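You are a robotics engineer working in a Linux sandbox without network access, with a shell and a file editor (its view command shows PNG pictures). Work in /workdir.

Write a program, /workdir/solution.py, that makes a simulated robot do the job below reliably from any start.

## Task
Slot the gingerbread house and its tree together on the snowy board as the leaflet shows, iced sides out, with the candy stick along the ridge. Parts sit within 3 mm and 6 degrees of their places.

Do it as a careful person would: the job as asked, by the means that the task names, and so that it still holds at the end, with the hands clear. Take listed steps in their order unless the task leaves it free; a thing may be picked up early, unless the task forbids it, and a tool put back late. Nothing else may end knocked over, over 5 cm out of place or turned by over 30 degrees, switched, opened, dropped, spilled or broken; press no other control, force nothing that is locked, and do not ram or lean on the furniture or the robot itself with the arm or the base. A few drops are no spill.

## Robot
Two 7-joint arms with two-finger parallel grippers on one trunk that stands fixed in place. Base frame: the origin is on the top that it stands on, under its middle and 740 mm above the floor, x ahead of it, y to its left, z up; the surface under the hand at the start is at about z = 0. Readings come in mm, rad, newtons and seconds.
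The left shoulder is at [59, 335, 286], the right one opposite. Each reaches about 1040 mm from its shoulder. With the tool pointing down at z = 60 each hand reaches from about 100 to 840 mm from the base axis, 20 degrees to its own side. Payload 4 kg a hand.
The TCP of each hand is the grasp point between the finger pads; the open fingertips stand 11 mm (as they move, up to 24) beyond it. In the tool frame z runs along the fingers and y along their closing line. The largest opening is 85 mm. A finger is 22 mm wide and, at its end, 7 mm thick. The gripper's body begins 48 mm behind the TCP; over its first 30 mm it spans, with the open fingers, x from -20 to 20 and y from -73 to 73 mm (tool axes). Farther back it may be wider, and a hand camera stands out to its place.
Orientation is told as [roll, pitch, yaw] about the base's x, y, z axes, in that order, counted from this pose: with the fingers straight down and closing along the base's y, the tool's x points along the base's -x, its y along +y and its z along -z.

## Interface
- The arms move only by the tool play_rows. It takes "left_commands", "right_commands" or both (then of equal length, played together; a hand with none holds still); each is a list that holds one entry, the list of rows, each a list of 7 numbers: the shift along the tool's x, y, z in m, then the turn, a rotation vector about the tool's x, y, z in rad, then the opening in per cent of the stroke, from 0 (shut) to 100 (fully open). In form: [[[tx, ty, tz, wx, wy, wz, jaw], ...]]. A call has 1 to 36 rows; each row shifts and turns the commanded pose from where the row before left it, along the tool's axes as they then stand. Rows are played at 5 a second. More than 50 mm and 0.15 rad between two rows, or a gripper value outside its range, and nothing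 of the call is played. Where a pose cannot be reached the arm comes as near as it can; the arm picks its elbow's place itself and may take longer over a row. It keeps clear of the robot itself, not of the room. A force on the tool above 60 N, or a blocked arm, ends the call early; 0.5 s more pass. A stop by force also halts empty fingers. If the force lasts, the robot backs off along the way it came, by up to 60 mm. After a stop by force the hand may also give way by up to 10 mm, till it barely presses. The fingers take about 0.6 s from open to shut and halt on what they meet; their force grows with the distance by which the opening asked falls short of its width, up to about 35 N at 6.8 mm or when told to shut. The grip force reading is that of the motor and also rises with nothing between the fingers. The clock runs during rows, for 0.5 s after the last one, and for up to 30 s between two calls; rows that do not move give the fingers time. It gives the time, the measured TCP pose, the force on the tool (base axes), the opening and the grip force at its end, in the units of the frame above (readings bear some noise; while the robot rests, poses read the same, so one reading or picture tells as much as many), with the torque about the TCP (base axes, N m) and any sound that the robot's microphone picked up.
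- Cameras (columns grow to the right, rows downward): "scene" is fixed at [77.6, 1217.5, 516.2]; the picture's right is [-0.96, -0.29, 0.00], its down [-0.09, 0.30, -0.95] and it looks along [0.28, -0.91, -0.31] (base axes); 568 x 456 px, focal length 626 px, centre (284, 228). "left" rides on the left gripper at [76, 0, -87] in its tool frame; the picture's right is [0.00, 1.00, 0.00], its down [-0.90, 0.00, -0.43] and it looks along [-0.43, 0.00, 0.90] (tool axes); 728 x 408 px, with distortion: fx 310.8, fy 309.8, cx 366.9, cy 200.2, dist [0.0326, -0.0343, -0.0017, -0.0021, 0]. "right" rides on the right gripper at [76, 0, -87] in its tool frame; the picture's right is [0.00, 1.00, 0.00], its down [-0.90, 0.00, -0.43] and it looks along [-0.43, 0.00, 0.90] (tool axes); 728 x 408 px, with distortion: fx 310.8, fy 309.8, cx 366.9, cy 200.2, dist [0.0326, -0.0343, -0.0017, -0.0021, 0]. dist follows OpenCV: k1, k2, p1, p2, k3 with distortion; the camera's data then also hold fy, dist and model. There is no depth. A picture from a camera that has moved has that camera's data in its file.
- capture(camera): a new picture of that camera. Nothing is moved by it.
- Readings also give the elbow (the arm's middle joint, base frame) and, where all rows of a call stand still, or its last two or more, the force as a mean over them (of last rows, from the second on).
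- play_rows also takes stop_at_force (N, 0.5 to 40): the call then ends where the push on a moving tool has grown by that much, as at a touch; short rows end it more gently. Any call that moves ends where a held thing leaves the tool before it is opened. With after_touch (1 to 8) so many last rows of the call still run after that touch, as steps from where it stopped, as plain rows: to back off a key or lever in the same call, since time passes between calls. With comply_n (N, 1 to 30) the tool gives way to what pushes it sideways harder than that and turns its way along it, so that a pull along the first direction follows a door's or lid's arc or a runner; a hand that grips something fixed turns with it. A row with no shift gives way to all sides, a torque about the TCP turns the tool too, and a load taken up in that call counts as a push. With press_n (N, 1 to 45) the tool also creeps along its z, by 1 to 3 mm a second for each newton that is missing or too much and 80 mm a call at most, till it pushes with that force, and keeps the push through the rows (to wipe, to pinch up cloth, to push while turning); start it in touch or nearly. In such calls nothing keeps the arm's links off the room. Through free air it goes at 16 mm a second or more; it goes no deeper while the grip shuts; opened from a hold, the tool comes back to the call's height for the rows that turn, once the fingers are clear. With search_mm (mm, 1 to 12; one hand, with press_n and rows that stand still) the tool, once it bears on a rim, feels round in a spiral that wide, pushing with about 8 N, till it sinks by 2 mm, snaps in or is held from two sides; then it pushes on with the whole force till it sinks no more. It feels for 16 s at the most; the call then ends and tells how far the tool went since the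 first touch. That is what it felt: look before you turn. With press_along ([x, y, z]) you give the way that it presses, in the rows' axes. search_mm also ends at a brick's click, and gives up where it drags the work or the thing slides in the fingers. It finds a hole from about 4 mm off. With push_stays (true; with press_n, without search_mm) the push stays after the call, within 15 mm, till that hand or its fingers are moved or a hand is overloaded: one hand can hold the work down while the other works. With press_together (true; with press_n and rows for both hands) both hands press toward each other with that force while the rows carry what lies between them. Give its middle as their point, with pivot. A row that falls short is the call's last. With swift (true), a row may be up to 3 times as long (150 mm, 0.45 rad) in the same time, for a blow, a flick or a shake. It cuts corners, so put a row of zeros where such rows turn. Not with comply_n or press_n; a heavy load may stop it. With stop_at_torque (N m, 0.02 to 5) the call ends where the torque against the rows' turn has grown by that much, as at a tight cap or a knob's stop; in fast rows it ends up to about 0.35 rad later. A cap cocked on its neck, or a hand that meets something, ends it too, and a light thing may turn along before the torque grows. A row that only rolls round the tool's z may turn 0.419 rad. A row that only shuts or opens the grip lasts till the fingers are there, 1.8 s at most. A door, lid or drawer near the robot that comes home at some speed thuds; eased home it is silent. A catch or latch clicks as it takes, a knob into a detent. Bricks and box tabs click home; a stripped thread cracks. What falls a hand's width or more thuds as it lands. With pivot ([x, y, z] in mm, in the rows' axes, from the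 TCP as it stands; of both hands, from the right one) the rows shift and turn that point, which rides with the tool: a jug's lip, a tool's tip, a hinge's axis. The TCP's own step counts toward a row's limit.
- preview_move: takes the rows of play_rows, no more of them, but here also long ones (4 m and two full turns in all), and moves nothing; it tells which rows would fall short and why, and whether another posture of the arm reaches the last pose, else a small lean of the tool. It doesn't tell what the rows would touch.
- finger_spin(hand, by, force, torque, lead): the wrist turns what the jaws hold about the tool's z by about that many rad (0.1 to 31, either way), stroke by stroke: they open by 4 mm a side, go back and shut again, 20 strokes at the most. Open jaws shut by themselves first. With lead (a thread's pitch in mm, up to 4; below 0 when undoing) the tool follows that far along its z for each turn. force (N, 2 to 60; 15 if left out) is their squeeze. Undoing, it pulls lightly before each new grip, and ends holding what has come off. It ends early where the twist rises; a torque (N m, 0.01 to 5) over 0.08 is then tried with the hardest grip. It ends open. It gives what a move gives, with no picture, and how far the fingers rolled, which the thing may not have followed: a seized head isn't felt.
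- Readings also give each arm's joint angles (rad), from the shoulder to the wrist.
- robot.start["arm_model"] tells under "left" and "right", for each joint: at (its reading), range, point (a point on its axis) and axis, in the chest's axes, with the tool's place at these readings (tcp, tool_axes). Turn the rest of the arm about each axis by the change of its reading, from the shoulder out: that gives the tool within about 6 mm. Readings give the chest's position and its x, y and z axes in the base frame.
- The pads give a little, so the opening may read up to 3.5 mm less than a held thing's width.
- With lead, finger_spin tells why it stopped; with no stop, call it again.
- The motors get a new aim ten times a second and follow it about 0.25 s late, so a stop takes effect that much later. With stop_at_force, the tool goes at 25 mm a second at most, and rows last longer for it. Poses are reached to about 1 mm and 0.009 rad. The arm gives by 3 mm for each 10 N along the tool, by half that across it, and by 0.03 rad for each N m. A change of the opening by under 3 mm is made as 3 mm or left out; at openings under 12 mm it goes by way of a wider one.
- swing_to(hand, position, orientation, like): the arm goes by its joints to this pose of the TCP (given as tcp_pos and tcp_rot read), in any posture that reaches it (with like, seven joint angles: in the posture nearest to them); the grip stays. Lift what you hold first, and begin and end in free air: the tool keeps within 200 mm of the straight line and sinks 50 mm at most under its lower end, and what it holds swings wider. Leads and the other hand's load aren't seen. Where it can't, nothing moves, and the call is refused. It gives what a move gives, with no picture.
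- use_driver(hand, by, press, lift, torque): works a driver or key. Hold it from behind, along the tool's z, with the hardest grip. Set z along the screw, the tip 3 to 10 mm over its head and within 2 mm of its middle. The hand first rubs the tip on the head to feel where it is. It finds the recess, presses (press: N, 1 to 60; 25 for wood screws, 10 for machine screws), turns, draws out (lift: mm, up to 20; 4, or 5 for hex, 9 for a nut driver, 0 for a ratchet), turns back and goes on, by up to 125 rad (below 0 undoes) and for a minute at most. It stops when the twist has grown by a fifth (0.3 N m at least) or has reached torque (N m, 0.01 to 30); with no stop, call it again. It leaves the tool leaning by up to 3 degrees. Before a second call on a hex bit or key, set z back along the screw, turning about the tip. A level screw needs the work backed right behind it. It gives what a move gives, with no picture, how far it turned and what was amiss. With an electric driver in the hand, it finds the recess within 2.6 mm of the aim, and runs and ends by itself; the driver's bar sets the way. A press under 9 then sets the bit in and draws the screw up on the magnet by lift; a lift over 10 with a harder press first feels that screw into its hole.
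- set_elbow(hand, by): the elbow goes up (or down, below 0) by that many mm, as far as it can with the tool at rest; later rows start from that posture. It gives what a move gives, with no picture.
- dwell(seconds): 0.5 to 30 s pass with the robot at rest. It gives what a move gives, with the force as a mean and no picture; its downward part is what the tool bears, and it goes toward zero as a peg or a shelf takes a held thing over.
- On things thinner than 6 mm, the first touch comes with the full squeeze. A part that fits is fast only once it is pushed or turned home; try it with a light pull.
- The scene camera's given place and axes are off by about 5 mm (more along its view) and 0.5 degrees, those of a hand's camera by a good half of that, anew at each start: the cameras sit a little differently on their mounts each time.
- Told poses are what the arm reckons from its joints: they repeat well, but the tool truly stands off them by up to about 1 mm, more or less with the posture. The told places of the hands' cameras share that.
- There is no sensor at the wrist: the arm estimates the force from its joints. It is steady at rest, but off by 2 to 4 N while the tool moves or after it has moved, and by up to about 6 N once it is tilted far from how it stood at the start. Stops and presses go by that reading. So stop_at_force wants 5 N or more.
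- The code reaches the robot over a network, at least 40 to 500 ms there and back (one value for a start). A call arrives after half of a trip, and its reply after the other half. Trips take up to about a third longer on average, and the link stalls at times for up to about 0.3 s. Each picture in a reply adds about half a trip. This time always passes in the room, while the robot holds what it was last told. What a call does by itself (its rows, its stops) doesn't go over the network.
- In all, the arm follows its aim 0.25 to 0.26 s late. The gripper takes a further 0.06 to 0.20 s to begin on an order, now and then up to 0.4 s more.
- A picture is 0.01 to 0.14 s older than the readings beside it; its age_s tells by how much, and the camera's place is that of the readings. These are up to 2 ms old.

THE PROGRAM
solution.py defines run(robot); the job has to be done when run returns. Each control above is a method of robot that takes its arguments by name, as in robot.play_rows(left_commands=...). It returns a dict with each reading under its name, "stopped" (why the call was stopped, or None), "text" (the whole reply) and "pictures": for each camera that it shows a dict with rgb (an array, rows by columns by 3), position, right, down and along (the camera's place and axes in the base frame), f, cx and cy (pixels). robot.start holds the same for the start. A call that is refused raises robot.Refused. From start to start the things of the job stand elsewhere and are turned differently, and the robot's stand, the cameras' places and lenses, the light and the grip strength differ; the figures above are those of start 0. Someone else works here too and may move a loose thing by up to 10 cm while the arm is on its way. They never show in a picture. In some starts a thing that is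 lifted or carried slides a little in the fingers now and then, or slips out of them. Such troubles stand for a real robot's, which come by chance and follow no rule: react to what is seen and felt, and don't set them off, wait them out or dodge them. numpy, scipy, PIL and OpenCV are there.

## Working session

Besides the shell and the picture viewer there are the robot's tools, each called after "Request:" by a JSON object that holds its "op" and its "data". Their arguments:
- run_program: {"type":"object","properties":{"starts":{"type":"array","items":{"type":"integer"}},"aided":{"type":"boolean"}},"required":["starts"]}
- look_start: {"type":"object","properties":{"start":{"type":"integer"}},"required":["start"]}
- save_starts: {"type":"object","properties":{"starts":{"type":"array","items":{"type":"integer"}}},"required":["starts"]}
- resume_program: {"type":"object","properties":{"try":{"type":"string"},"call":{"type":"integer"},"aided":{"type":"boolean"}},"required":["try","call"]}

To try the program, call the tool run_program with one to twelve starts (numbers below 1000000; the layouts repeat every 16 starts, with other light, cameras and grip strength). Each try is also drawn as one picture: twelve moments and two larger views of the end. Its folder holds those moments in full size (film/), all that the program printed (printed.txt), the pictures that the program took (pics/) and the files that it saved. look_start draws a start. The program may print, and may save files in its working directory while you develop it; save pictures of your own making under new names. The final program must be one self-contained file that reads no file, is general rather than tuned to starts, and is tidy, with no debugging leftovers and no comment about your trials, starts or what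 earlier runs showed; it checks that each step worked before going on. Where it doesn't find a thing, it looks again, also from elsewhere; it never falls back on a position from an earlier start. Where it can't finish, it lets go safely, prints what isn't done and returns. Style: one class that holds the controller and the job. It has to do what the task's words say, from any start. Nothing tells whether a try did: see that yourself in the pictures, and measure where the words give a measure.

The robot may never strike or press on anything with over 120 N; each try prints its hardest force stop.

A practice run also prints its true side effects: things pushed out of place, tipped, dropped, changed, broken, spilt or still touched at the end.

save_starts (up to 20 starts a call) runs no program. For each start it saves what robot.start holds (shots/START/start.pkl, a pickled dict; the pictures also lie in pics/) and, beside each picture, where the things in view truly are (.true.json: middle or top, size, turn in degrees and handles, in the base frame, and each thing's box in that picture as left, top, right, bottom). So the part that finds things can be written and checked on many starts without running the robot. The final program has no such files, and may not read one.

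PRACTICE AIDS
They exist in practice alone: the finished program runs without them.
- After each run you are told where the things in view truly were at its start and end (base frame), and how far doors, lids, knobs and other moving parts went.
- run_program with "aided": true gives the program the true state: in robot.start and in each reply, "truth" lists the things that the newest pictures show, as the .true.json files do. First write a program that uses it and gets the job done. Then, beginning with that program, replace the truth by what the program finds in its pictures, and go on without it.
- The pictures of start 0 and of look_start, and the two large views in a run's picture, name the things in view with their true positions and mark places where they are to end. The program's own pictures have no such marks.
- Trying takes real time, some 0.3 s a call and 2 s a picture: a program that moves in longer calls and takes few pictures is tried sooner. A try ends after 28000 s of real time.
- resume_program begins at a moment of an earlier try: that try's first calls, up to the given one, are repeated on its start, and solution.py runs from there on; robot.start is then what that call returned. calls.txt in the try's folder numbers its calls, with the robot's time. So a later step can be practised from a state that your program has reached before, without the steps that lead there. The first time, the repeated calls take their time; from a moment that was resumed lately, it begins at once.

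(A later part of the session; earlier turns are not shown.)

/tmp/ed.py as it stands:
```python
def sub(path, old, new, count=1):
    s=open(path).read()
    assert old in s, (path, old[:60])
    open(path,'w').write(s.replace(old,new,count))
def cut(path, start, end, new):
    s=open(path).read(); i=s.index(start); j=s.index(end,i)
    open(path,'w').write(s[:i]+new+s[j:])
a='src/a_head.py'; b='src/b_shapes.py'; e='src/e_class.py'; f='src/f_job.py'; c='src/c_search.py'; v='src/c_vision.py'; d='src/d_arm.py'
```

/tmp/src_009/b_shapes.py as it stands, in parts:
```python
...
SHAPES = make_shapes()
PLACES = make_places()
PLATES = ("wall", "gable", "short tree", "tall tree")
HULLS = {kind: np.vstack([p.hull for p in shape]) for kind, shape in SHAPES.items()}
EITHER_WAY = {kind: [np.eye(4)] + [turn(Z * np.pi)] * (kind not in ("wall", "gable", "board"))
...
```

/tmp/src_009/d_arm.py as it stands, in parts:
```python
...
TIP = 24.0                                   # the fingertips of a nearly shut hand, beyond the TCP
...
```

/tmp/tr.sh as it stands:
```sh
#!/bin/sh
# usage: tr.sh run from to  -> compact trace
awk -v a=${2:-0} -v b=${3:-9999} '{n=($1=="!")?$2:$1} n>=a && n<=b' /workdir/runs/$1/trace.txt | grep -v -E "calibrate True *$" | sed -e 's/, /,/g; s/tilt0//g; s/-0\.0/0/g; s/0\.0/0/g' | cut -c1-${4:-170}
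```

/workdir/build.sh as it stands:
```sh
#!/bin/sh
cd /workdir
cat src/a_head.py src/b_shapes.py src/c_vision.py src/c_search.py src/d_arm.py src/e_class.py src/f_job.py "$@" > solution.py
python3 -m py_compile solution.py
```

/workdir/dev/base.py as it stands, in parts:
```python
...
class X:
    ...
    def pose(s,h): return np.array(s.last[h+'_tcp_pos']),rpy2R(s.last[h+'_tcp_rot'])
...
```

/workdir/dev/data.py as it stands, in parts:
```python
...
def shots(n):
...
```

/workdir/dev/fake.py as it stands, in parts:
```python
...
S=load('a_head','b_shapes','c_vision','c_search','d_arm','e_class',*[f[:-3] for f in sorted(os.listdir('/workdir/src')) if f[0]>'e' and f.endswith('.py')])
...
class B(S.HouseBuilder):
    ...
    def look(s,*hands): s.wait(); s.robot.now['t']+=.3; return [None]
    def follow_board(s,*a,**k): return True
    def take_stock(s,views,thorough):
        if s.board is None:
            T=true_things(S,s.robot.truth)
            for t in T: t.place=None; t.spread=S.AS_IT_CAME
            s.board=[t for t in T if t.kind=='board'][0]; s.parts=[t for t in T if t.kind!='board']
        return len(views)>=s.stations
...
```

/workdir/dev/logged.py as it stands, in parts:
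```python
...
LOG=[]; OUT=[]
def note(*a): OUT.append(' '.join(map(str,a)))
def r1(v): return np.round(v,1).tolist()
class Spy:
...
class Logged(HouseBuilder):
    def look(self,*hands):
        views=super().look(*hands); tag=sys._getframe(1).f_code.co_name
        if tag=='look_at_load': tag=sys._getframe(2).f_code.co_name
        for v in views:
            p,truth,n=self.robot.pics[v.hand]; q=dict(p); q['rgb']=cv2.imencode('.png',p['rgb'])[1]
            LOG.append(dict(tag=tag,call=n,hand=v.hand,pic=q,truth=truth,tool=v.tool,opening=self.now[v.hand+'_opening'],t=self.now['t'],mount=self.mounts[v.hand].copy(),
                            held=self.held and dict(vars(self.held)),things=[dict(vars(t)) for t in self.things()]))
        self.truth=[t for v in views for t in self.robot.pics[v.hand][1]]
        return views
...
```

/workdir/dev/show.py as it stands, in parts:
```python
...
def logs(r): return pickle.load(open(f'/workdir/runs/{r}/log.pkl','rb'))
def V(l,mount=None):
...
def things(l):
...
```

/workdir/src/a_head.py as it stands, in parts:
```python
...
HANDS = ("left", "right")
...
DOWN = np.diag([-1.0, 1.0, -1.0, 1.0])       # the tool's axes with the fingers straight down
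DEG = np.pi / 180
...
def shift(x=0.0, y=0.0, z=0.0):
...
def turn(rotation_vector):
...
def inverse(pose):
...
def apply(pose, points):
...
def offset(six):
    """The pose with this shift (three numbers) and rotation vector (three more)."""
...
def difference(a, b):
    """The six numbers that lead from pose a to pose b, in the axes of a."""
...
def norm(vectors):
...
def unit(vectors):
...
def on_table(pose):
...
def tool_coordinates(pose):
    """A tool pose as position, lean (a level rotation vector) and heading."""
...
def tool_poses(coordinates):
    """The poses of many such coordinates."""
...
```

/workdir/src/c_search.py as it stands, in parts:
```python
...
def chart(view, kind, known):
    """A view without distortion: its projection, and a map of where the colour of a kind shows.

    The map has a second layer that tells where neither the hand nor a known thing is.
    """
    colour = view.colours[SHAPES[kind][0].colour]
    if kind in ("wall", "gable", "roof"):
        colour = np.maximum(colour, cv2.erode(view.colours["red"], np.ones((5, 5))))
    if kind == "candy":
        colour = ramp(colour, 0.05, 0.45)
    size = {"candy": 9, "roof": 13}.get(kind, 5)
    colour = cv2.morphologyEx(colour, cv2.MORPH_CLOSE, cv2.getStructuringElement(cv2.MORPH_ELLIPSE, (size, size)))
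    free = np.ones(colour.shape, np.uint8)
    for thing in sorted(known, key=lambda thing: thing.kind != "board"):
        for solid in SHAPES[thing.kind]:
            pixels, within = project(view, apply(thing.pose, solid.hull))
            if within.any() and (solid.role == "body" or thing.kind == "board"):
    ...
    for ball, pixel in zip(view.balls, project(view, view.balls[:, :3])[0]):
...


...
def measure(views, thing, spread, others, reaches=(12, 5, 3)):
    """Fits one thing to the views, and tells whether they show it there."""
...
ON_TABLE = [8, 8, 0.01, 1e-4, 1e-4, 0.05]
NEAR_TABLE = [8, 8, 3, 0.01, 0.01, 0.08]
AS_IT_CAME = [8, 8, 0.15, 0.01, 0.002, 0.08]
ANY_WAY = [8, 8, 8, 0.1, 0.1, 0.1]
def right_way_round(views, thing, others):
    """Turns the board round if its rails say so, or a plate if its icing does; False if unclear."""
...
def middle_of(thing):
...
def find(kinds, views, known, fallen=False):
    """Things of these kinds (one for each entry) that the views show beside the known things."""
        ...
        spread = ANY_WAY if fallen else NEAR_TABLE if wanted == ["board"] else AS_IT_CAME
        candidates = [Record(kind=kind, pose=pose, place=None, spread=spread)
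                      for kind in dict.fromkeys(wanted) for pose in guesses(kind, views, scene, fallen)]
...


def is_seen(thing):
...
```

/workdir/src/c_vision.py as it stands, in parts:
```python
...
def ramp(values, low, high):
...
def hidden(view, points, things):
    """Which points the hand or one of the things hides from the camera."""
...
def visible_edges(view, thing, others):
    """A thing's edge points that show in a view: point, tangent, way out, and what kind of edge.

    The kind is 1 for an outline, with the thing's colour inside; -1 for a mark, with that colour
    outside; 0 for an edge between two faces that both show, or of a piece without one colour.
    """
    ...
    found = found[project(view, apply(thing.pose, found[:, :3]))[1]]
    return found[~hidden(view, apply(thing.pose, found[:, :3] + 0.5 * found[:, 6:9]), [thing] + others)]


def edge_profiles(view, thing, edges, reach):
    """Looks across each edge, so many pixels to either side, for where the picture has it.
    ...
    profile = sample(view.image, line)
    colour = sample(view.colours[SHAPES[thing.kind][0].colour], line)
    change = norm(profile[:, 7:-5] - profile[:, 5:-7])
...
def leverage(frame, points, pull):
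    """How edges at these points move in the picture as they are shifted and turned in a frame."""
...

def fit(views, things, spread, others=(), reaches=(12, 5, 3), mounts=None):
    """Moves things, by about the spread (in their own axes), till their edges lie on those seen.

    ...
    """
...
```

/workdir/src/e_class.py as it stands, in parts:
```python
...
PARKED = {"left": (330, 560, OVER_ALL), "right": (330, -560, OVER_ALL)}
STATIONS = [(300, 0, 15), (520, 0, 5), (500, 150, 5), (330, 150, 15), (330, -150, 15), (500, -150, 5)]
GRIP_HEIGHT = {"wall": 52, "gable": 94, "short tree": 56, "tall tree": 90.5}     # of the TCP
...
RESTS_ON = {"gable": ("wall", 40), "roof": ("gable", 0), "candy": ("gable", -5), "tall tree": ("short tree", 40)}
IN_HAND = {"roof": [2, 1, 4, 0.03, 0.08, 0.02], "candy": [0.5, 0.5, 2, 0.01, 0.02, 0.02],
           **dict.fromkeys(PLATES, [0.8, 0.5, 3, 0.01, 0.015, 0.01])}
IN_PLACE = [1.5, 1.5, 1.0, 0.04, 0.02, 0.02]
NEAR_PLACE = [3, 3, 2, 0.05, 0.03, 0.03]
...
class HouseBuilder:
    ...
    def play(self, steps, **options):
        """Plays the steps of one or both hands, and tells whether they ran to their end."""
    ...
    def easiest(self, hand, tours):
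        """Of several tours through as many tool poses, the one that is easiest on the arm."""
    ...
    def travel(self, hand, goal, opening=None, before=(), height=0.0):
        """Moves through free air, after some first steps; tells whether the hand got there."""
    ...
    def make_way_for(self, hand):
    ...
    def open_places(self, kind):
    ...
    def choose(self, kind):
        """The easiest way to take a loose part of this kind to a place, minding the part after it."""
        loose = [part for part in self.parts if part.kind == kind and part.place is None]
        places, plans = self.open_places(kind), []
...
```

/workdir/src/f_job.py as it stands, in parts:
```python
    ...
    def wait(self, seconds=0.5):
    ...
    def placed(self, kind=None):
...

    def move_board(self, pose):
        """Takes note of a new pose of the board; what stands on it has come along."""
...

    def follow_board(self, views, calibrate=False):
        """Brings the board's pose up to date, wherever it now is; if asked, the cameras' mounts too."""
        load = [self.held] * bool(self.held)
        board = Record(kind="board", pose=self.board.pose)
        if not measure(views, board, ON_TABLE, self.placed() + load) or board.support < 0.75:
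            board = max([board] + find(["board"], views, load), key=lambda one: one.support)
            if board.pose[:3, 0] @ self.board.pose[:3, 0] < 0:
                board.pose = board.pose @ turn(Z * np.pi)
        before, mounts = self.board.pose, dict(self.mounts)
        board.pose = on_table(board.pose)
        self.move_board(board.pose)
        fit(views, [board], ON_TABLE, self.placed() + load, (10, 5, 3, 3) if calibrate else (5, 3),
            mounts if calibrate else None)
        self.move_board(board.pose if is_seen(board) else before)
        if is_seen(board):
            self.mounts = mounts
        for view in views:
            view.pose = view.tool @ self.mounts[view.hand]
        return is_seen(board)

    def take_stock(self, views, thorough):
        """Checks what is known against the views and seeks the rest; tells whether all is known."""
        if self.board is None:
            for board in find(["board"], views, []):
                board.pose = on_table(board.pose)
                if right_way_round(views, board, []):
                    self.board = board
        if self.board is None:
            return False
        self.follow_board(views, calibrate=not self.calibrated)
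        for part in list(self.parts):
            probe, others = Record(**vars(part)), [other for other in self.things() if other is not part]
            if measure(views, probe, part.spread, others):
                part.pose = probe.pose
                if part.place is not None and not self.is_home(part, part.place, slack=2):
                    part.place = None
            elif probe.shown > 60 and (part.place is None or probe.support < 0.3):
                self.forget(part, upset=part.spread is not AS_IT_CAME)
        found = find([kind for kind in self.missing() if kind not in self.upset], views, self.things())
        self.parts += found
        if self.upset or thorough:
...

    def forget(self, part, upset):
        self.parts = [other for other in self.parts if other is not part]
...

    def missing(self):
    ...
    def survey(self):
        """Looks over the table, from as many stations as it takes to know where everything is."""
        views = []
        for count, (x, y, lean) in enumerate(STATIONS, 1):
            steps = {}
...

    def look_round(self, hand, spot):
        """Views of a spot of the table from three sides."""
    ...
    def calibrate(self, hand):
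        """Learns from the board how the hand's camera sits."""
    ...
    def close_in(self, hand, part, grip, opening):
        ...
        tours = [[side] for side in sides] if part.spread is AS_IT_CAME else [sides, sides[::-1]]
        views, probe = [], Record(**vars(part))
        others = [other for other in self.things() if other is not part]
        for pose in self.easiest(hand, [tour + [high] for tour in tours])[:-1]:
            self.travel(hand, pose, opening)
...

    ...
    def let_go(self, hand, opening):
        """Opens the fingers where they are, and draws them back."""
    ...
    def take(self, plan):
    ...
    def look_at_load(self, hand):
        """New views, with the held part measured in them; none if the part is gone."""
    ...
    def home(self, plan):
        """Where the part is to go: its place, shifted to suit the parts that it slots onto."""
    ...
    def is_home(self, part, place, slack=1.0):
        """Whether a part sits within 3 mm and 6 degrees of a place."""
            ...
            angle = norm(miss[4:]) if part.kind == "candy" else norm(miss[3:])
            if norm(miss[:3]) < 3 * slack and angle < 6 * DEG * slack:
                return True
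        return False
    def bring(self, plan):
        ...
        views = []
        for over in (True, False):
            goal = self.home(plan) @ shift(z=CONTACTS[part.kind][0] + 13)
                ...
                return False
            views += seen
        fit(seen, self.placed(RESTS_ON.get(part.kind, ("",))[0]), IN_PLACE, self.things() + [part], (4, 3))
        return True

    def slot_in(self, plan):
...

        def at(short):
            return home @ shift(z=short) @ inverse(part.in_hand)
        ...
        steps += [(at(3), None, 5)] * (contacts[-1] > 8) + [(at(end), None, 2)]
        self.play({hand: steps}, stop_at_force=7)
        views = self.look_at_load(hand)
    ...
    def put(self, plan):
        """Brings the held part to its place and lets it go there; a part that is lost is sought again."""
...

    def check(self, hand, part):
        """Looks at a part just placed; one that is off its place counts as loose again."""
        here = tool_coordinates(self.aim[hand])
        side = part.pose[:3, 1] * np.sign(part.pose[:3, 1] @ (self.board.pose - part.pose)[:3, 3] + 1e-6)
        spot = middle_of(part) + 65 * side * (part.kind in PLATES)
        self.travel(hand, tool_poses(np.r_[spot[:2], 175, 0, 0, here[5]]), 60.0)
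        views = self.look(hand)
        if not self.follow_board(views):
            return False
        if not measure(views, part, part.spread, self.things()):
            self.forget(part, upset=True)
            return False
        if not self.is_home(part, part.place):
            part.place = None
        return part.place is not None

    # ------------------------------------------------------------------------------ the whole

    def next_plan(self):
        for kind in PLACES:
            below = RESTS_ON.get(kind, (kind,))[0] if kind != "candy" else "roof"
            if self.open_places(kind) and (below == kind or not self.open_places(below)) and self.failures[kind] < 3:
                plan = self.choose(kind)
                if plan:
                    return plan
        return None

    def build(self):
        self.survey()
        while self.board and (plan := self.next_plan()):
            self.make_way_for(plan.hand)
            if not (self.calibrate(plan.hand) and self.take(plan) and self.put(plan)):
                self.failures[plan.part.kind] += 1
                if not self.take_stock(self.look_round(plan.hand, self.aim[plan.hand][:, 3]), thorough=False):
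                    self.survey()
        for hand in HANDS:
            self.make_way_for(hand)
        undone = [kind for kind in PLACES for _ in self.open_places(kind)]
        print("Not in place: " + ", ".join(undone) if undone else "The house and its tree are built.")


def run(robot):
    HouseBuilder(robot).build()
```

View /tmp/v.png

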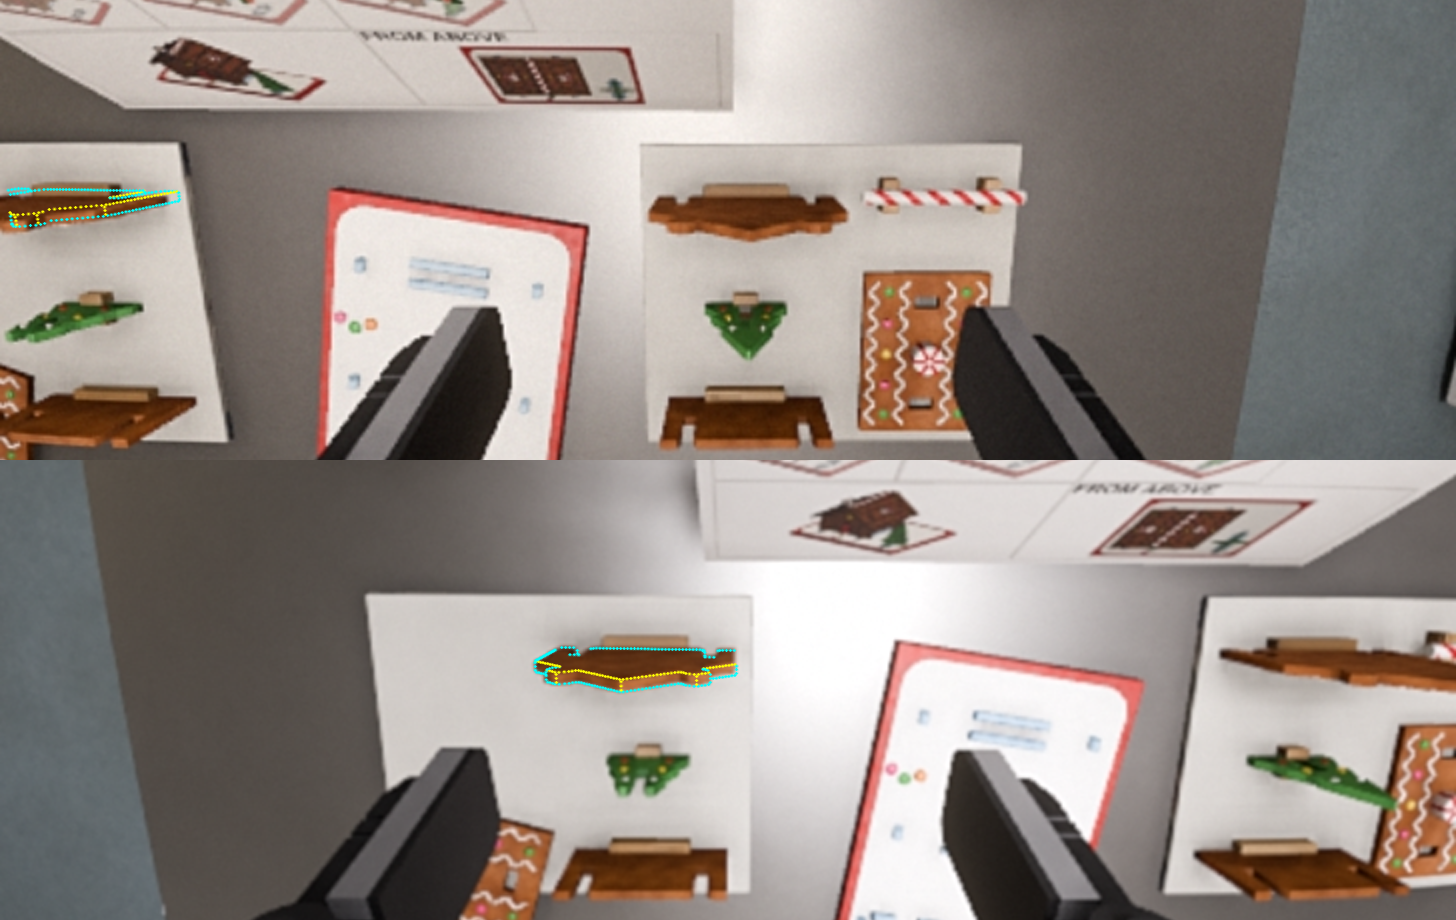

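```bash
cd /workdir; python3 - <<'E'
exec(open('/tmp/ed.py').read())
sub(v,'''    return found[~hidden(view, apply(thing.pose, found[:, :3] + 0.5 * found[:, 6:9]), [thing] + others)]
''','''    found = found[~hidden(view, apply(thing.pose, found[:, :3] + 0.5 * found[:, 6:9]), [thing] + others)]
    beside = apply(thing.pose, found[:, :3] + 2 * found[:, 6:9])
    alike = [other for other in others if COLOURS[other.kind] == COLOURS[thing.kind] != "red"]
    if alike:
        found[hidden(view, beside + 200 * unit(beside - view.pose[:3, 3]), alike) & (found[:, 9] > 0), 9] = 0
    return found
''')
sub(v,'''outside; 0 for an edge between two faces that both show, or of a piece without one colour.''','''outside; 0 for an edge with that colour on both sides, or of a piece without one colour.''')
sub(v,'view.colours[SHAPES[thing.kind][0].colour]','view.colours[COLOURS[thing.kind]]')
sub(c,'view.colours[SHAPES[kind][0].colour]','view.colours[COLOURS[kind]]')
sub(b,'HULLS = {','COLOURS = {kind: shape[0].colour for kind, shape in SHAPES.items()}\nHULLS = {')
s=open(v).read(); s=s[:s.index('def fit(')]+'''def fit(views, group, spread, others=(), reaches=(12, 5, 3), mounts=None):
    """Moves a group of things as one till their edges lie on those seen.

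    They move by about the spread, in the axes of the first.  Blur lets a colour grow or shrink by
    part of a pixel, which is fitted along; so are the mounts of the cameras, if they are given.
    The first thing is left with the count of the outline points that show, and with the support:
    the share of them that the pictures have.
    """
    stiffness = np.array([np.r_[spread, 0.6]] + [[3, 3, 4, 0.006, 0.006, 0.006, 1]] * 2).ravel() ** -2.0
    gone, first = np.zeros((3, 7)), group[0]
    scene = list(group) + [other for other in others if all(other is not thing for thing in group)]
    first.shown, first.support = 0, 0.0
    for reach in reaches:
        blocks = []
        for thing in group:
            for view in views:
                edges = visible_edges(view, thing, [other for other in scene if other is not thing])
                if len(edges):
                    place, strength, points, pull = edge_profiles(view, thing, edges, reach)
                    slope = np.zeros((len(edges), 3, 7))
                    slope[:, 0] = np.c_[leverage(first.pose, points, pull), edges[:, 9]]
                    if mounts:
                        slope[:, 1 + HANDS.index(view.hand), :6] = -leverage(view.pose, points, pull)
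                    blocks.append((place - edges[:, 9:] * gone[0, 6], strength,
                                   slope.reshape(len(edges), -1), edges[:, 9] != 0))
        if not blocks:
            return
        place, strength, slope, outline = map(np.concatenate, zip(*blocks))
        step = np.zeros(len(stiffness))
        for width in np.geomspace(reach / 2, max(0.7, reach / 8), 8):
            miss = place - (slope @ step)[:, None]
            belief = strength * np.exp(-0.5 * (miss / width) ** 2)
            weight = strength * belief / (belief.sum(1, keepdims=True) + 0.1) / (1 + width)
            normal = slope.T @ (slope * weight.sum(1)[:, None]) + np.diag(stiffness)
            step += np.linalg.solve(normal, slope.T @ (weight * miss).sum(1) - stiffness * (gone.ravel() + step))
        gone += step.reshape(gone.shape)
        found = (ramp(strength, 0.05, 0.15) * (abs(place - (slope @ step)[:, None]) < 1.3)).max(1)
        first.shown, first.support = outline.sum(), found[outline].sum() / max(outline.sum(), 1)
        move, *nudges = [offset(row[:6]) for row in step.reshape(gone.shape)]
        carry(group, first.pose @ move)
        if mounts:
            for hand, nudge in zip(HANDS, nudges):
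                mounts[hand] = mounts[hand] @ nudge
            for view in views:
                view.pose = view.tool @ mounts[view.hand]


def carry(group, pose):
    """Gives the first of a group this pose, and takes the others along."""
    move = pose @ inverse(group[0].pose)
    for thing in group:
        thing.pose = move @ thing.pose
'''
open(v,'w').write(s)
sub(c,'AS_IT_CAME = [8, 8, 0.15, 0.01, 0.002, 0.08]','AS_IT_CAME = [8, 8, 0.03, 0.01, 0.002, 0.08]')
sub(c,'Record(kind=kind, pose=pose, place=None, spread=spread)','Record(kind=kind, pose=pose, place=None, spread=spread, facing_known=False)')
sub(e,'STATIONS = [(300, 0, 15), (520, 0, 5), (500, 150, 5), (330, 150, 15), (330, -150, 15), (500, -150, 5)]','STATIONS = [(300, 0, 15), (520, 0, 5), (500, 100, 20), (330, 150, 15), (330, -150, 15), (500, -150, 10)]')
sub(e,'IN_HAND = {','COMES_AFTER = {"gable": "wall", "roof": "gable", "candy": "roof", "tall tree": "short tree"}\nIN_HAND = {')
sub(e,'IN_PLACE = [1.5, 1.5, 1.0, 0.04, 0.02, 0.02]','IN_PLACE = [1.5, 1.5, 0.7, 0.03, 0.03, 0.02]')
cut(f,'    def move_board','    def forget','''    def follow_board(self, views, calibrate=False):
        """Updates the pose of the board with all that stands on it; if asked, the cameras' mounts too."""
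        load, mounts = [self.held] * bool(self.held), dict(self.mounts)
        group = [Record(**vars(thing)) for thing in [self.board] + self.placed()]
        board = group[0]
        fit(views, group, ON_TABLE, load, (8, 4))
        if board.support < 0.7:
            for other in find(["board"], views, load):
                if other.support > board.support:
                    flipped = other.pose[:3, 0] @ board.pose[:3, 0] < 0
                    carry(group, on_table(other.pose) @ turn(Z * np.pi * flipped))
        fit(views, group, ON_TABLE, load, (10, 5, 3, 3) if calibrate else (5, 3), mounts if calibrate else None)
        if is_seen(board):
            carry([self.board] + self.placed(), on_table(board.pose))
            self.mounts, self.board.support = mounts, board.support
        for view in views:
            view.pose = view.tool @ self.mounts[view.hand]
        return is_seen(board)

    def besides(self, part):
        return [other for other in self.things() if other is not part]

    def take_stock(self, views, thorough=False):
        """Checks what is known against the views and seeks the rest; tells whether all is known."""
        if self.board is None:
            for board in find(["board"], views, []):
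                board.pose = on_table(board.pose)
                if right_way_round(views, board, []):
                    self.board = board
        if self.board is None:
            return False
        self.follow_board(views, calibrate=not self.calibrated)
        for part in sorted(self.parts, key=lambda part: -list(PLACES).index(part.kind)):
            if part.place is None or part.kind not in [COMES_AFTER.get(other.kind) for other in self.placed()]:
                self.recheck(views, part)
        self.parts += find([kind for kind in self.missing() if kind not in self.upset], views, self.things())
        if self.upset or thorough:
            self.parts += find(self.missing(), views, self.things(), fallen=True)
        for part in self.parts:
            part.facing_known = part.facing_known or right_way_round(views, part, self.besides(part))
        self.upset &= set(self.missing())
        return not self.missing() and all(part.facing_known for part in self.parts)

    def recheck(self, views, part):
        """Measures a known part again: one off its place counts as loose, one that is gone is forgotten."""
        if part.place is not None and self.sits(views, part):
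            return
        probe = Record(**vars(part))
        if measure(views, probe, part.spread, self.besides(part)):
            part.pose = probe.pose
            if part.place is not None and not self.is_home(part, part.place, 1 + (self.failures[part.kind] > 1)):
                part.place = None
        elif probe.shown > 60 and (part.place is None or probe.support < 0.35):
            self.forget(part, upset=part.spread is not AS_IT_CAME)

    def sits(self, views, part):
        """Whether the views plainly show a part well within its place."""
        probe = Record(**vars(part))
        measure(views, probe, IN_PLACE, self.besides(part), (6, 3, 3))
        if probe.shown < 30 or probe.support < 0.6 or not self.is_home(probe, part.place, slack=0.8):
            return False
        part.pose, part.support = probe.pose, probe.support
        return True

''')
sub(f,'''        views, probe = [], Record(**vars(part))
        others = [other for other in self.things() if other is not part]
''','''        views, probe, others = [], Record(**vars(part)), self.besides(part)
''')
sub(f,'''            if norm(miss[:3]) < 3 * slack and angle < 6 * DEG * slack:
''','''            if part.kind in PLATES:              # one end that rides on a stop tips it only a little
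                angle = max(angle, 3 * abs(miss[4]))
            if norm(miss[:3]) < 3 * slack and angle < 6 * DEG * slack:
''')
sub(f,'''        fit(seen, self.placed(RESTS_ON.get(part.kind, ("",))[0]), IN_PLACE, self.things() + [part], (4, 3))
''','''        for support in self.placed(RESTS_ON.get(part.kind, ("",))[0]):
            fit(views, [support], IN_PLACE, self.things() + [part], (4, 3))
''')
sub(f,'fit(views, [support], IN_PLACE','fit(seen, [support], IN_PLACE')
sub(f,'''        views = []
        for over in (True, False):''','''        for over in (True, False):''')
sub(f,'''            views += seen
''','')
cut(f,'        def at(short):','        self.play({hand: steps}, stop_at_force=7)','''        def at(short, aside=0.0):
            return home @ shift(aside, 0, short) @ inverse(part.in_hand)

        steps = [(at(contacts[0] + 10), None, 5)] * 2
        for contact in contacts:
            steps += [(at(contact + 3), None, 5), (at(max(contact - 3, end)), None, 3)]
        if part.kind in BETWEEN_STOPS:           # a shuffle lets an end drop off a stop that it lands on
            steps += [(at(5), None, 5)] + [(at(4 - k, 1.4 * (-1) ** k), None, 1.6) for k in range(4)]
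        steps += [(at(3), None, 5)] * (part.kind in ("gable", "roof")) + [(at(end), None, 2)]
''')
sub(e,'IN_HAND = {','BETWEEN_STOPS = ("wall", "short tree", "tall tree")\nIN_HAND = {')
cut(f,'    def check(','def run(robot)','''    def check(self, hand, part):
        """Looks at a part just placed from the side, and from all round unless it plainly sits."""
        middle = middle_of(part)
        heading = np.arctan2(part.pose[1, 0], part.pose[0, 0])
        sides = [[tool_poses(np.r_[middle[:2], 175, 0, 0, heading + angle]) @ shift(50 * (part.kind in PLATES))]
                 for angle in (-1.3, 1.3, np.pi - 1.3, np.pi + 1.3)]
        self.travel(hand, self.easiest(hand, sides)[0], 60.0)
        views = self.look(hand)
        if not (self.follow_board(views) and self.sits(views, part)):
            self.take_stock(self.look_round(hand, middle))
        return any(other is part for other in self.placed())

    # ------------------------------------------------------------------------------ the whole

    def next_plan(self):
        for kind in PLACES:
            ready = kind not in COMES_AFTER or not self.open_places(COMES_AFTER[kind])
            plan = ready and self.open_places(kind) and self.failures[kind] < 4 and self.choose(kind)
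            if plan:
                return plan
        return None

    def undone(self):
        return [kind for kind in PLACES for _ in self.open_places(kind)]

    def build(self):
        self.survey()
        for _ in range(2):
            hand = None
            while self.board and (plan := self.next_plan()):
                hand = plan.hand
                self.make_way_for(hand)
                if not (self.calibrate(hand) and self.take(plan) and self.put(plan)):
                    self.failures[plan.part.kind] += 1
                    if not self.take_stock(self.look_round(hand, self.aim[hand][:, 3])):
                        self.survey()
            if hand and not self.undone():
                self.take_stock(self.look_round(hand, self.board.pose[:, 3]))
            if not self.undone():
                break
            self.survey()
        for hand in HANDS:
            self.make_way_for(hand)
        print("Not in place: " + ", ".join(self.undone()) if self.undone() else "The house and its tree are built.")


''')
sub(e,'if part.kind == kind and part.place is None]','if part.kind == kind and part.place is None and part.facing_known]')
sub('dev/fake.py','t.place=None;','t.place=None; t.facing_known=True;')
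sub('dev/fake.py','def take_stock(s,views,thorough):','def take_stock(s,views,thorough=False):')
E
cat > /tmp/t8.py <<'E'
import sys; sys.path.insert(0,'/workdir/dev')
from show import *
import time
def builder(l,n):
    st,_=shots(n%16); b=S.HouseBuilder(S.Record(start=st)); T=things(l)
    for t in T:
        t.facing_known=True
        if hasattr(t,'spread'): t.spread={8:S.AS_IT_CAME if t.spread[2]<1 else S.ANY_WAY,3:S.NEAR_PLACE}[t.spread[0]]
    b.board=T[0]; b.parts=T[1:]; b.held=T[-1] if l['held'] else None; b.mounts[l['hand']]=l['mount']; b.calibrated={l['hand']}
    return b
if __name__=='__main__':
  for n in map(int,sys.argv[1:]):
    L=logs(f'012_start{n}'); out=[]
    for l in L:
        if l['tag'] in('check','bring','slot_in') and l['call']<200:
            b=builder(l,n); v=[V(l)]; p0=b.board.pose; t0=time.time(); ok=b.follow_board(v); d=S.difference(p0,b.board.pose)
            s=f"{l['call']}{l['tag'][0]}:{b.board.support:.2f}/{S.norm(d[:2]):.1f}" if ok else f"{l['call']}{l['tag'][0]}:FAIL"
            if l['tag']=='check':
                P=sorted(b.placed(),key=lambda p:S.norm(S.middle_of(p)[:2]-l['tool'][:2,3]))
                s+=' '+''.join('+-'[not b.sits(v,p)]+p.kind[0] for p in P[:3])
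            out.append(s)
    print(n,' | '.join(out),round(time.time()-t0,2))
E
python3 /tmp/t8.py 17 18 22 23
```

```text
17 42c:0.88/0.6 +w | 64c:0.87/0.5 +w+w | 86c:0.88/1.0 +w+w+g | 109c:0.86/0.6 +g+w+w | 138c:0.74/1.5 -w+r+g | 168c:0.62/1.0 +r-w-g | 190c:0.70/1.3 +c-g+r 0.15
18 42c:0.96/0.2 +w | 64c:0.95/0.3 +w+w | 88c:0.87/0.5 +w+w+g | 111c:0.88/0.4 +g+w+w | 135c:0.67/0.4 +r-w+g | 161c:0.76/1.0 +r-w-g | 192c:0.77/0.6 +c-g-g 0.18
22 40c:0.89/0.2 +w | 100c:0.96/0.2 +w | 122c:0.88/0.4 +s+w | 146c:0.81/0.2 +t+s-w 0.06
23 42c:0.95/0.2 +w | 64c:0.93/0.8 +w+w | 86c:0.91/0.5 +w+w+g | 108c:0.88/0.4 +g+w+w | 130c:0.77/1.3 +r-w+g | 165c:0.79/1.7 -w+r-g | 196c:0.78/0.3 +c-g-g 0.18
```

```bash
cd /workdir; python3 - <<'E'
exec(open('/tmp/ed.py').read())
cut(f,'        load, mounts = [self.held]','    def besides','''        load, mounts = [self.held] * bool(self.held), dict(self.mounts)
        group = [Record(**vars(thing)) for thing in [self.board] + self.placed()]
        whole = group[0]
        fit(views, group, ON_TABLE, load, (8, 4, 3))
        for other in find(["board"], views, load) if whole.support < 0.65 else []:
            if other.support > whole.support:
                flipped = other.pose[:3, 0] @ whole.pose[:3, 0] < 0
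                carry(group, on_table(other.pose) @ turn(Z * np.pi * flipped))
                fit(views, group, ON_TABLE, load, (8, 4, 3))
        alone = Record(**vars(whole))
        if calibrate:
            fit(views, [alone], ON_TABLE, group[1:] + load, (10, 5, 3, 3), mounts)
        else:
            fit(views, [alone], np.divide(ON_TABLE, 4), group[1:] + load, (4, 3))
        if is_seen(alone) and alone.shown > 80:
            whole, self.mounts = alone, mounts
        if is_seen(whole):
            carry([self.board] + self.placed(), on_table(whole.pose))
            self.board.support = whole.support
        for view in views:
            view.pose = view.tool @ self.mounts[view.hand]
        return is_seen(whole)

''')
sub('dev/logged.py',"if tag=='look_at_load': tag=sys._getframe(2).f_code.co_name","if tag=='look_at_load': tag=sys._getframe(3).f_code.co_name")
E
sed -i "s/if l\['tag'\] in('check','bring','slot_in') and l\['call'\]<200/if l['held'] and 100<l['call']<210/" /tmp/t8.py; python3 /tmp/t8.py 16 17 18 19 20 23
cat > dev/exp5.py <<'E'

def run(robot):
    b=Logged(Spy(robot))
    try:
        b.survey(); plan=None
        roofs=[p for p in b.parts if p.kind=='roof']; part=min(roofs,key=lambda p:p.pose[0,3]); hand='right'
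        b.make_way_for(hand); b.calibrate(hand); home=part.pose
        for lean,low,aside in [(20,8,0),(20,8,7),(20,8,9),(0,9,0),(12,8,7),(20,8,4),(20,7.3,7),(28,8,8),(20,8,7)]:
            opts=[]
            for heading in (0,np.pi):
              for sg in (1,-1):
                a=sg*lean*DEG
                g=turn(Z*heading)@DOWN@turn(Y*a)
                corner=min([apply(g,np.array([x,0,TIP])) for x in (-11,11)],key=lambda p:p[2])
                side=np.sign(corner[0]) if lean else 1
                ax=apply(g,np.array([0,0,TIP-6]))
                x=-ax[0] if not aside else -corner[0]+side*(11-aside)
                g=shift(x,0,low-corner[2])@g
                up=shift(z=90)@part.pose
                tilt=lambda t,g=g,up=up,side=side: up@turn(Y*side*t*DEG)@g
                for s2 in ([1] if lean else [1,-1]):
                    way=-s2*np.sign(g[0,2]) if lean else s2
                    T=[up@turn(Y*-way*t*DEG)@g for t in (40,55)]
                    opts.append([part.pose@g,up@g]+T)
            tour=b.easiest(hand,opts); grip=inverse(part.pose)@tour[0]
            plan=Record(hand=hand,part=part,grip=grip); note('TRIAL',lean,low,aside,r1(tool_coordinates(grip)*[1,1,1,57,57,57]),[round(float(np.degrees(np.arccos(-t[2,2])))) for t in tour])
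            if not b.take(plan): note('no take'); continue
            down=b.aim[hand]; P=part.pose
            b.play({hand:[(shift(z=20)@down,None,10),(tour[1],None,48),(tour[2],None,48)]}); b.wait(3); b.look_at_load(hand)
            if abs(difference(part.as_taken,part.in_hand)[4])<.1:
                b.play({hand:[(tour[3],None,48)]}); b.wait(2); b.look_at_load(hand)
            b.play({hand:[(shift(z=90)@home@inverse(part.in_hand),None,48)]}); b.look_at_load(hand)
            b.play({hand:[(shift(z=10)@home@inverse(part.in_hand),None,30),(shift(z=-.5)@home@inverse(part.in_hand),None,3)]})
            b.let_go(hand,46); part.pose=home
    except Exception: print(traceback.format_exc()[-900:])
    finally:
        pickle.dump(LOG,open('log.pkl','wb')); open('trace.txt','w').write('\n'.join(OUT)+'\n')
E
./build.sh dev/logged.py dev/exp5.py; python3 - <<'E'
import sys; sys.path.insert(0,'/workdir/dev')
from show import *
for lean,low,aside in [(20,8,0),(20,8,7)]:
  for sg in (1,-1):
    g=S.DOWN@S.turn(S.Y*sg*lean*S.DEG)
    corner=min([S.apply(g,np.array([x,0,24])) for x in (-11,11)],key=lambda p:p[2]); side=np.sign(corner[0]-S.apply(g,np.array([0,0,24]))[0])
    print(g[:3,2],corner,side,np.sign(corner[0]))
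    way=-np.sign(g[0,2]); print((S.turn(S.Y*-way*40*S.DEG)@g)[:3,2])
E
```

```text
16 103m:0.89/0.3 | 127m:0.88/0.3 | 131m:0.98/1.1 | 160m:0.57/0.8 | 164m:FAIL | 197m:FAIL | 200m:FAIL | 203m:FAIL | 206m:FAIL 0.14
17 101m:0.96/0.3 | 104m:0.91/0.6 | 127m:0.97/0.3 | 130m:0.95/0.5 | 133m:0.91/0.5 | 157m:0.91/1.1 | 160m:0.97/0.4 | 163m:0.94/0.2 | 179m:0.87/1.1 | 182m:0.85/0.1 | 185m:0.98/0.3 0.09
18 103m:0.92/0.4 | 106m:0.89/0.3 | 124m:0.82/1.2 | 127m:0.79/1.3 | 130m:0.79/0.3 | 150m:0.98/0.1 | 153m:0.99/0.2 | 156m:0.97/0.5 | 181m:1.00/0.3 | 184m:1.00/0.3 | 187m:1.00/0.4 0.1
19 103m:0.79/0.3 | 121m:0.97/0.3 | 124m:0.96/0.9 | 127m:0.83/0.5 | 130m:0.91/1.0 | 133m:0.87/0.2 | 136m:0.92/0.5 | 156m:0.78/0.7 | 159m:0.87/0.4 | 162m:0.79/0.2 | 178m:1.00/1.0 | 181m:1.00/0.2 | 184m:0.99/0.2 | 200m:0.75/0.2 | 203m:0.85/0.5 | 206m:0.72/0.3 0.07
20 101m:0.94/0.7 | 104m:0.88/0.3 | 122m:0.95/0.6 | 125m:0.96/0.7 | 128m:0.89/0.4 | 148m:0.88/1.1 | 151m:0.71/0.5 | 154m:0.70/0.3 | 170m:1.00/0.2 | 173m:0.99/0.1 | 176m:1.00/0.1 | 194m:0.96/0.4 | 197m:0.96/0.4 | 200m:0.95/0.1 0.08
23 103m:0.79/0.4 | 119m:0.90/0.2 | 122m:0.93/0.6 | 125m:0.92/0.4 | 142m:0.73/0.4 | 145m:0.76/0.1 | 148m:0.74/0.3 | 151m:0.65/0.6 | 154m:0.97/0.2 | 157m:0.66/0.4 | 160m:0.61/0.3 | 185m:1.00/0.4 | 188m:0.99/0.2 | 191m:0.99/0.1 | 207m:0.94/0.3 0.12
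[-0.34  0.   -0.94] [  2.13   0.   -26.31] 1.0 1.0
[ 0.34  0.   -0.94]
[ 0.34  0.   -0.94] [ -2.13   0.   -26.31] -1.0 -1.0
[-0.34  0.   -0.94]
[-0.34  0.   -0.94] [  2.13   0.   -26.31] 1.0 1.0
[ 0.34  0.   -0.94]
[ 0.34  0.   -0.94] [ -2.13   0.   -26.31] -1.0 -1.0
[-0.34  0.   -0.94]
```

```bash
cd /workdir; sed -i 's/side=np.sign(corner\[0\]) if lean else 1/side=np.sign(corner[0]-apply(g,TIP*Z)[0]) if lean else 1/' dev/exp5.py; ./build.sh dev/logged.py dev/exp5.py; cat > /tmp/t9.py <<'E'
exec(open('/tmp/t8.py').read().split("if __name__")[0])
L=logs('012_start16')
for l in L:
    if l['call'] in (160,197,200):
        b=builder(l,16); v=[V(l)]; g=[b.board]+b.placed(); S.fit(v,g,S.ON_TABLE,[b.held],(8,4,3)); print(l['call'],b.board.shown,b.board.support)
E
python3 /tmp/t9.py
```

```text
160 249 0.7331099912344691
197 156 0.40428985693515873
200 150 0.3635438283284505
```

Request:
{"op": "run_program", "data": {"starts": [16,17], "aided": true}}

```text
start 16: the program ran to its end; ended at 226 s after 160 calls; force stops 0; side effects: none; picture: runs/013_start16/film.png
truly, at the start (base frame, mm): snowy cake board middle [460.0, 23.0, 11.0], turned 39.0 degrees; gingerbread side wall middle [677.0, -136.0, 38.0], turned 132.0 degrees; gingerbread gable middle [561.0, -239.0, 62.0], turned 132.0 degrees; gingerbread roof middle [735.0, -261.0, 18.0], turned 132.0 degrees; short biscuit tree middle [621.0, -186.0, 40.0], turned 132.0 degrees; gingerbread side wall middle [336.0, 209.0, 38.0], turned 135.0 degrees; gingerbread gable middle [226.0, 99.0, 62.0], turned 135.0 degrees; gingerbread roof middle [214.0, 274.0, 18.0], turned 135.0 degrees; tall biscuit tree middle [283.0, 156.0, 51.0], turned 135.0 degrees; candy stick middle [127.0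, 191.0, 25.0], turned -136.0 degrees; gingerbread leaflet middle [277.0, -211.0, 133.0], turned 140.0 degrees; first gingerbread board middle [657.0, -234.0, 10.0], turned 132.0 degrees; second gingerbread board middle [237.0, 194.0, 12.0], turned 135.0 degrees
truly, at the end (base frame, mm): snowy cake board middle [460.0, 23.0, 11.0], turned 39.0 degrees; gingerbread side wall middle [677.0, -136.0, 38.0], turned 132.0 degrees; gingerbread gable middle [561.0, -239.0, 62.0], turned 132.0 degrees; gingerbread roof middle [735.0, -261.0, 18.0], turned 132.0 degrees; short biscuit tree middle [621.0, -186.0, 40.0], turned 132.0 degrees; gingerbread side wall middle [336.0, 209.0, 38.0], turned 135.0 degrees; gingerbread gable middle [226.0, 99.0, 62.0], turned 135.0 degrees; gingerbread roof middle [214.0, 276.0, 18.0], turned 135.0 degrees; tall biscuit tree middle [283.0, 156.0, 51.0], turned 135.0 degrees; candy stick middle [127.0, 191.0, 25.0], turned -136.0 degrees; second gingerbread board middle [237.0, 194.0, 12.0], turned 135.0 degrees

start 17: the program ran to its end; ended at 239 s after 173 calls; force stops 0; side effects: none; picture: runs/013_start17/film.png
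truly, at the start (base frame, mm): snowy cake board middle [455.0, -9.0, 11.0], turned 27.0 degrees; gingerbread side wall middle [665.0, -127.0, 38.0], turned 136.0 degrees; gingerbread gable middle [558.0, -239.0, 62.0], turned 136.0 degrees; gingerbread roof middle [733.0, -247.0, 18.0], turned 136.0 degrees; short biscuit tree middle [613.0, -181.0, 40.0], turned 136.0 degrees; gingerbread side wall middle [336.0, 209.0, 38.0], turned 135.0 degrees; gingerbread gable middle [226.0, 99.0, 62.0], turned 135.0 degrees; gingerbread roof middle [214.0, 274.0, 18.0], turned 135.0 degrees; tall biscuit tree middle [283.0, 156.0, 51.0], turned 135.0 degrees; candy stick middle [127.0, 191.0, 25.0], turned -136.0 degrees; gingerbread leaflet middle [221.0, -191.0, 133.0], turned 138.0 degrees; first gingerbread board middle [653.0, -226.0, 10.0], turned 136.0 degrees; second gingerbread board middle [237.0, 194.0, 12.0], turned 135.0 degrees
truly, at the end (base frame, mm): snowy cake board middle [455.0, -9.0, 11.0], turned 27.0 degrees; gingerbread side wall middle [665.0, -127.0, 38.0], turned 136.0 degrees; gingerbread gable middle [558.0, -239.0, 62.0], turned 136.0 degrees; gingerbread roof middle [733.0, -247.0, 18.0], turned 136.0 degrees; short biscuit tree middle [613.0, -181.0, 40.0], turned 136.0 degrees; gingerbread side wall middle [336.0, 209.0, 38.0], turned 135.0 degrees; gingerbread gable middle [226.0, 99.0, 62.0], turned 135.0 degrees; gingerbread roof middle [217.0, 275.0, 18.0], turned 135.0 degrees; tall biscuit tree middle [283.0, 156.0, 51.0], turned 135.0 degrees; candy stick middle [127.0, 191.0, 25.0], turned -136.0 degrees; second gingerbread board middle [237.0, 194.0, 12.0], turned 135.0 degrees
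```

```bash
cd /workdir; ls; ls src dev runs; wc -l src/*; cat build.sh; /tmp/tr.sh 013_start16 | grep -E "TRIAL|squeeze|look_at_load" | cut -c1-260
```

```text
__pycache__
build.sh
dev
pics
runs
shots
solution.py
src
start0
dev:
aided.py
base.py
data.py
exp1.py
exp2.py
exp3.py
exp4.py
exp5.py
fake.py
geo.py
kin.py
logged.py
show.py
viz.py

runs:
002_start5
003_start5
004_start5
005_start5
006_start1
006_start3
006_start5
006_start6
007_start5
008_start3
008_start7
008_start9
009_start0
009_start2
009_start8
010_start2
010_start7
010_start8
011_start2
011_start3
011_start8
011_start9
012_start16
012_start17
012_start18
012_start19
012_start20
012_start21
012_start22
012_start23
013_start16
013_start17

src:
a_head.py
b_shapes.py
c_search.py
c_vision.py
d_arm.py
e_class.py
f_job.py
   91 src/a_head.py
  144 src/b_shapes.py
  233 src/c_search.py
  217 src/c_vision.py
   67 src/d_arm.py
  301 src/e_class.py
  353 src/f_job.py
 1406 total
#!/bin/sh
cd /workdir
cat src/a_head.py src/b_shapes.py src/c_vision.py src/c_search.py src/d_arm.py src/e_class.py src/f_job.py "$@" > solution.py
python3 -m py_compile solution.py
64 81.9 squeeze True 21.1 2.0N
68 89.9 look_at_load  roof s0.88 err[0.1,1.3,0.1] tilt38 moved[0.5,0.6,-0.4,0,0.9,0] o21.1
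72 95.7 look_at_load  roof s0.93 err[-0.2,0.6,-0.1] tilt51 moved[-0.1,0.6,-0.2,0.1,3.0,-0.1] o21.1
75 99.7 look_at_load  roof s0.94 err[-0.5,1.1,-0.5] tilt2 moved[-0.3,0.7,-0.2,-0.1,4.2,-0.1] o21.1
90 124.6 squeeze True 21.1 1.8N
94 132.4 look_at_load  roof s0.90 err[-0.2,1.4,0.8] tilt36 moved[-1.1,0.5,0,-0.2,3.5,-0.4] o21.1
98 138.4 look_at_load  roof s0.91 err[0.1,1.7,1.1] tilt34 moved[-4.5,0.6,0.4,-0.2,20.3,-0.7] o21.1
101 141.9 look_at_load  roof s0.93 err[-0.7,0.9,0.7] tilt1 moved[-4.7,0.6,0.4,-0.3,20.6,-0.8] o21.1
135 184.9 squeeze True 21.1 2.3N
139 194.5 look_at_load  roof s0.93 err[-0.3,0.8,-0.6] tilt37 moved[1.3,0.6,0.3,-0.1,-3.8,0.1] o21.1
143 200 look_at_load  roof s0.93 err[-0.2,0.8,-0.6] tilt37 moved[1.4,0.6,0.3,-0.1,-3.8,0.1] o21.1
146 203.9 look_at_load  roof s0.91 err[0.1,1.0,0.7] tilt1 moved[1.6,0.6,0.4,-0.1,-5.4,0.2] o21.1
```

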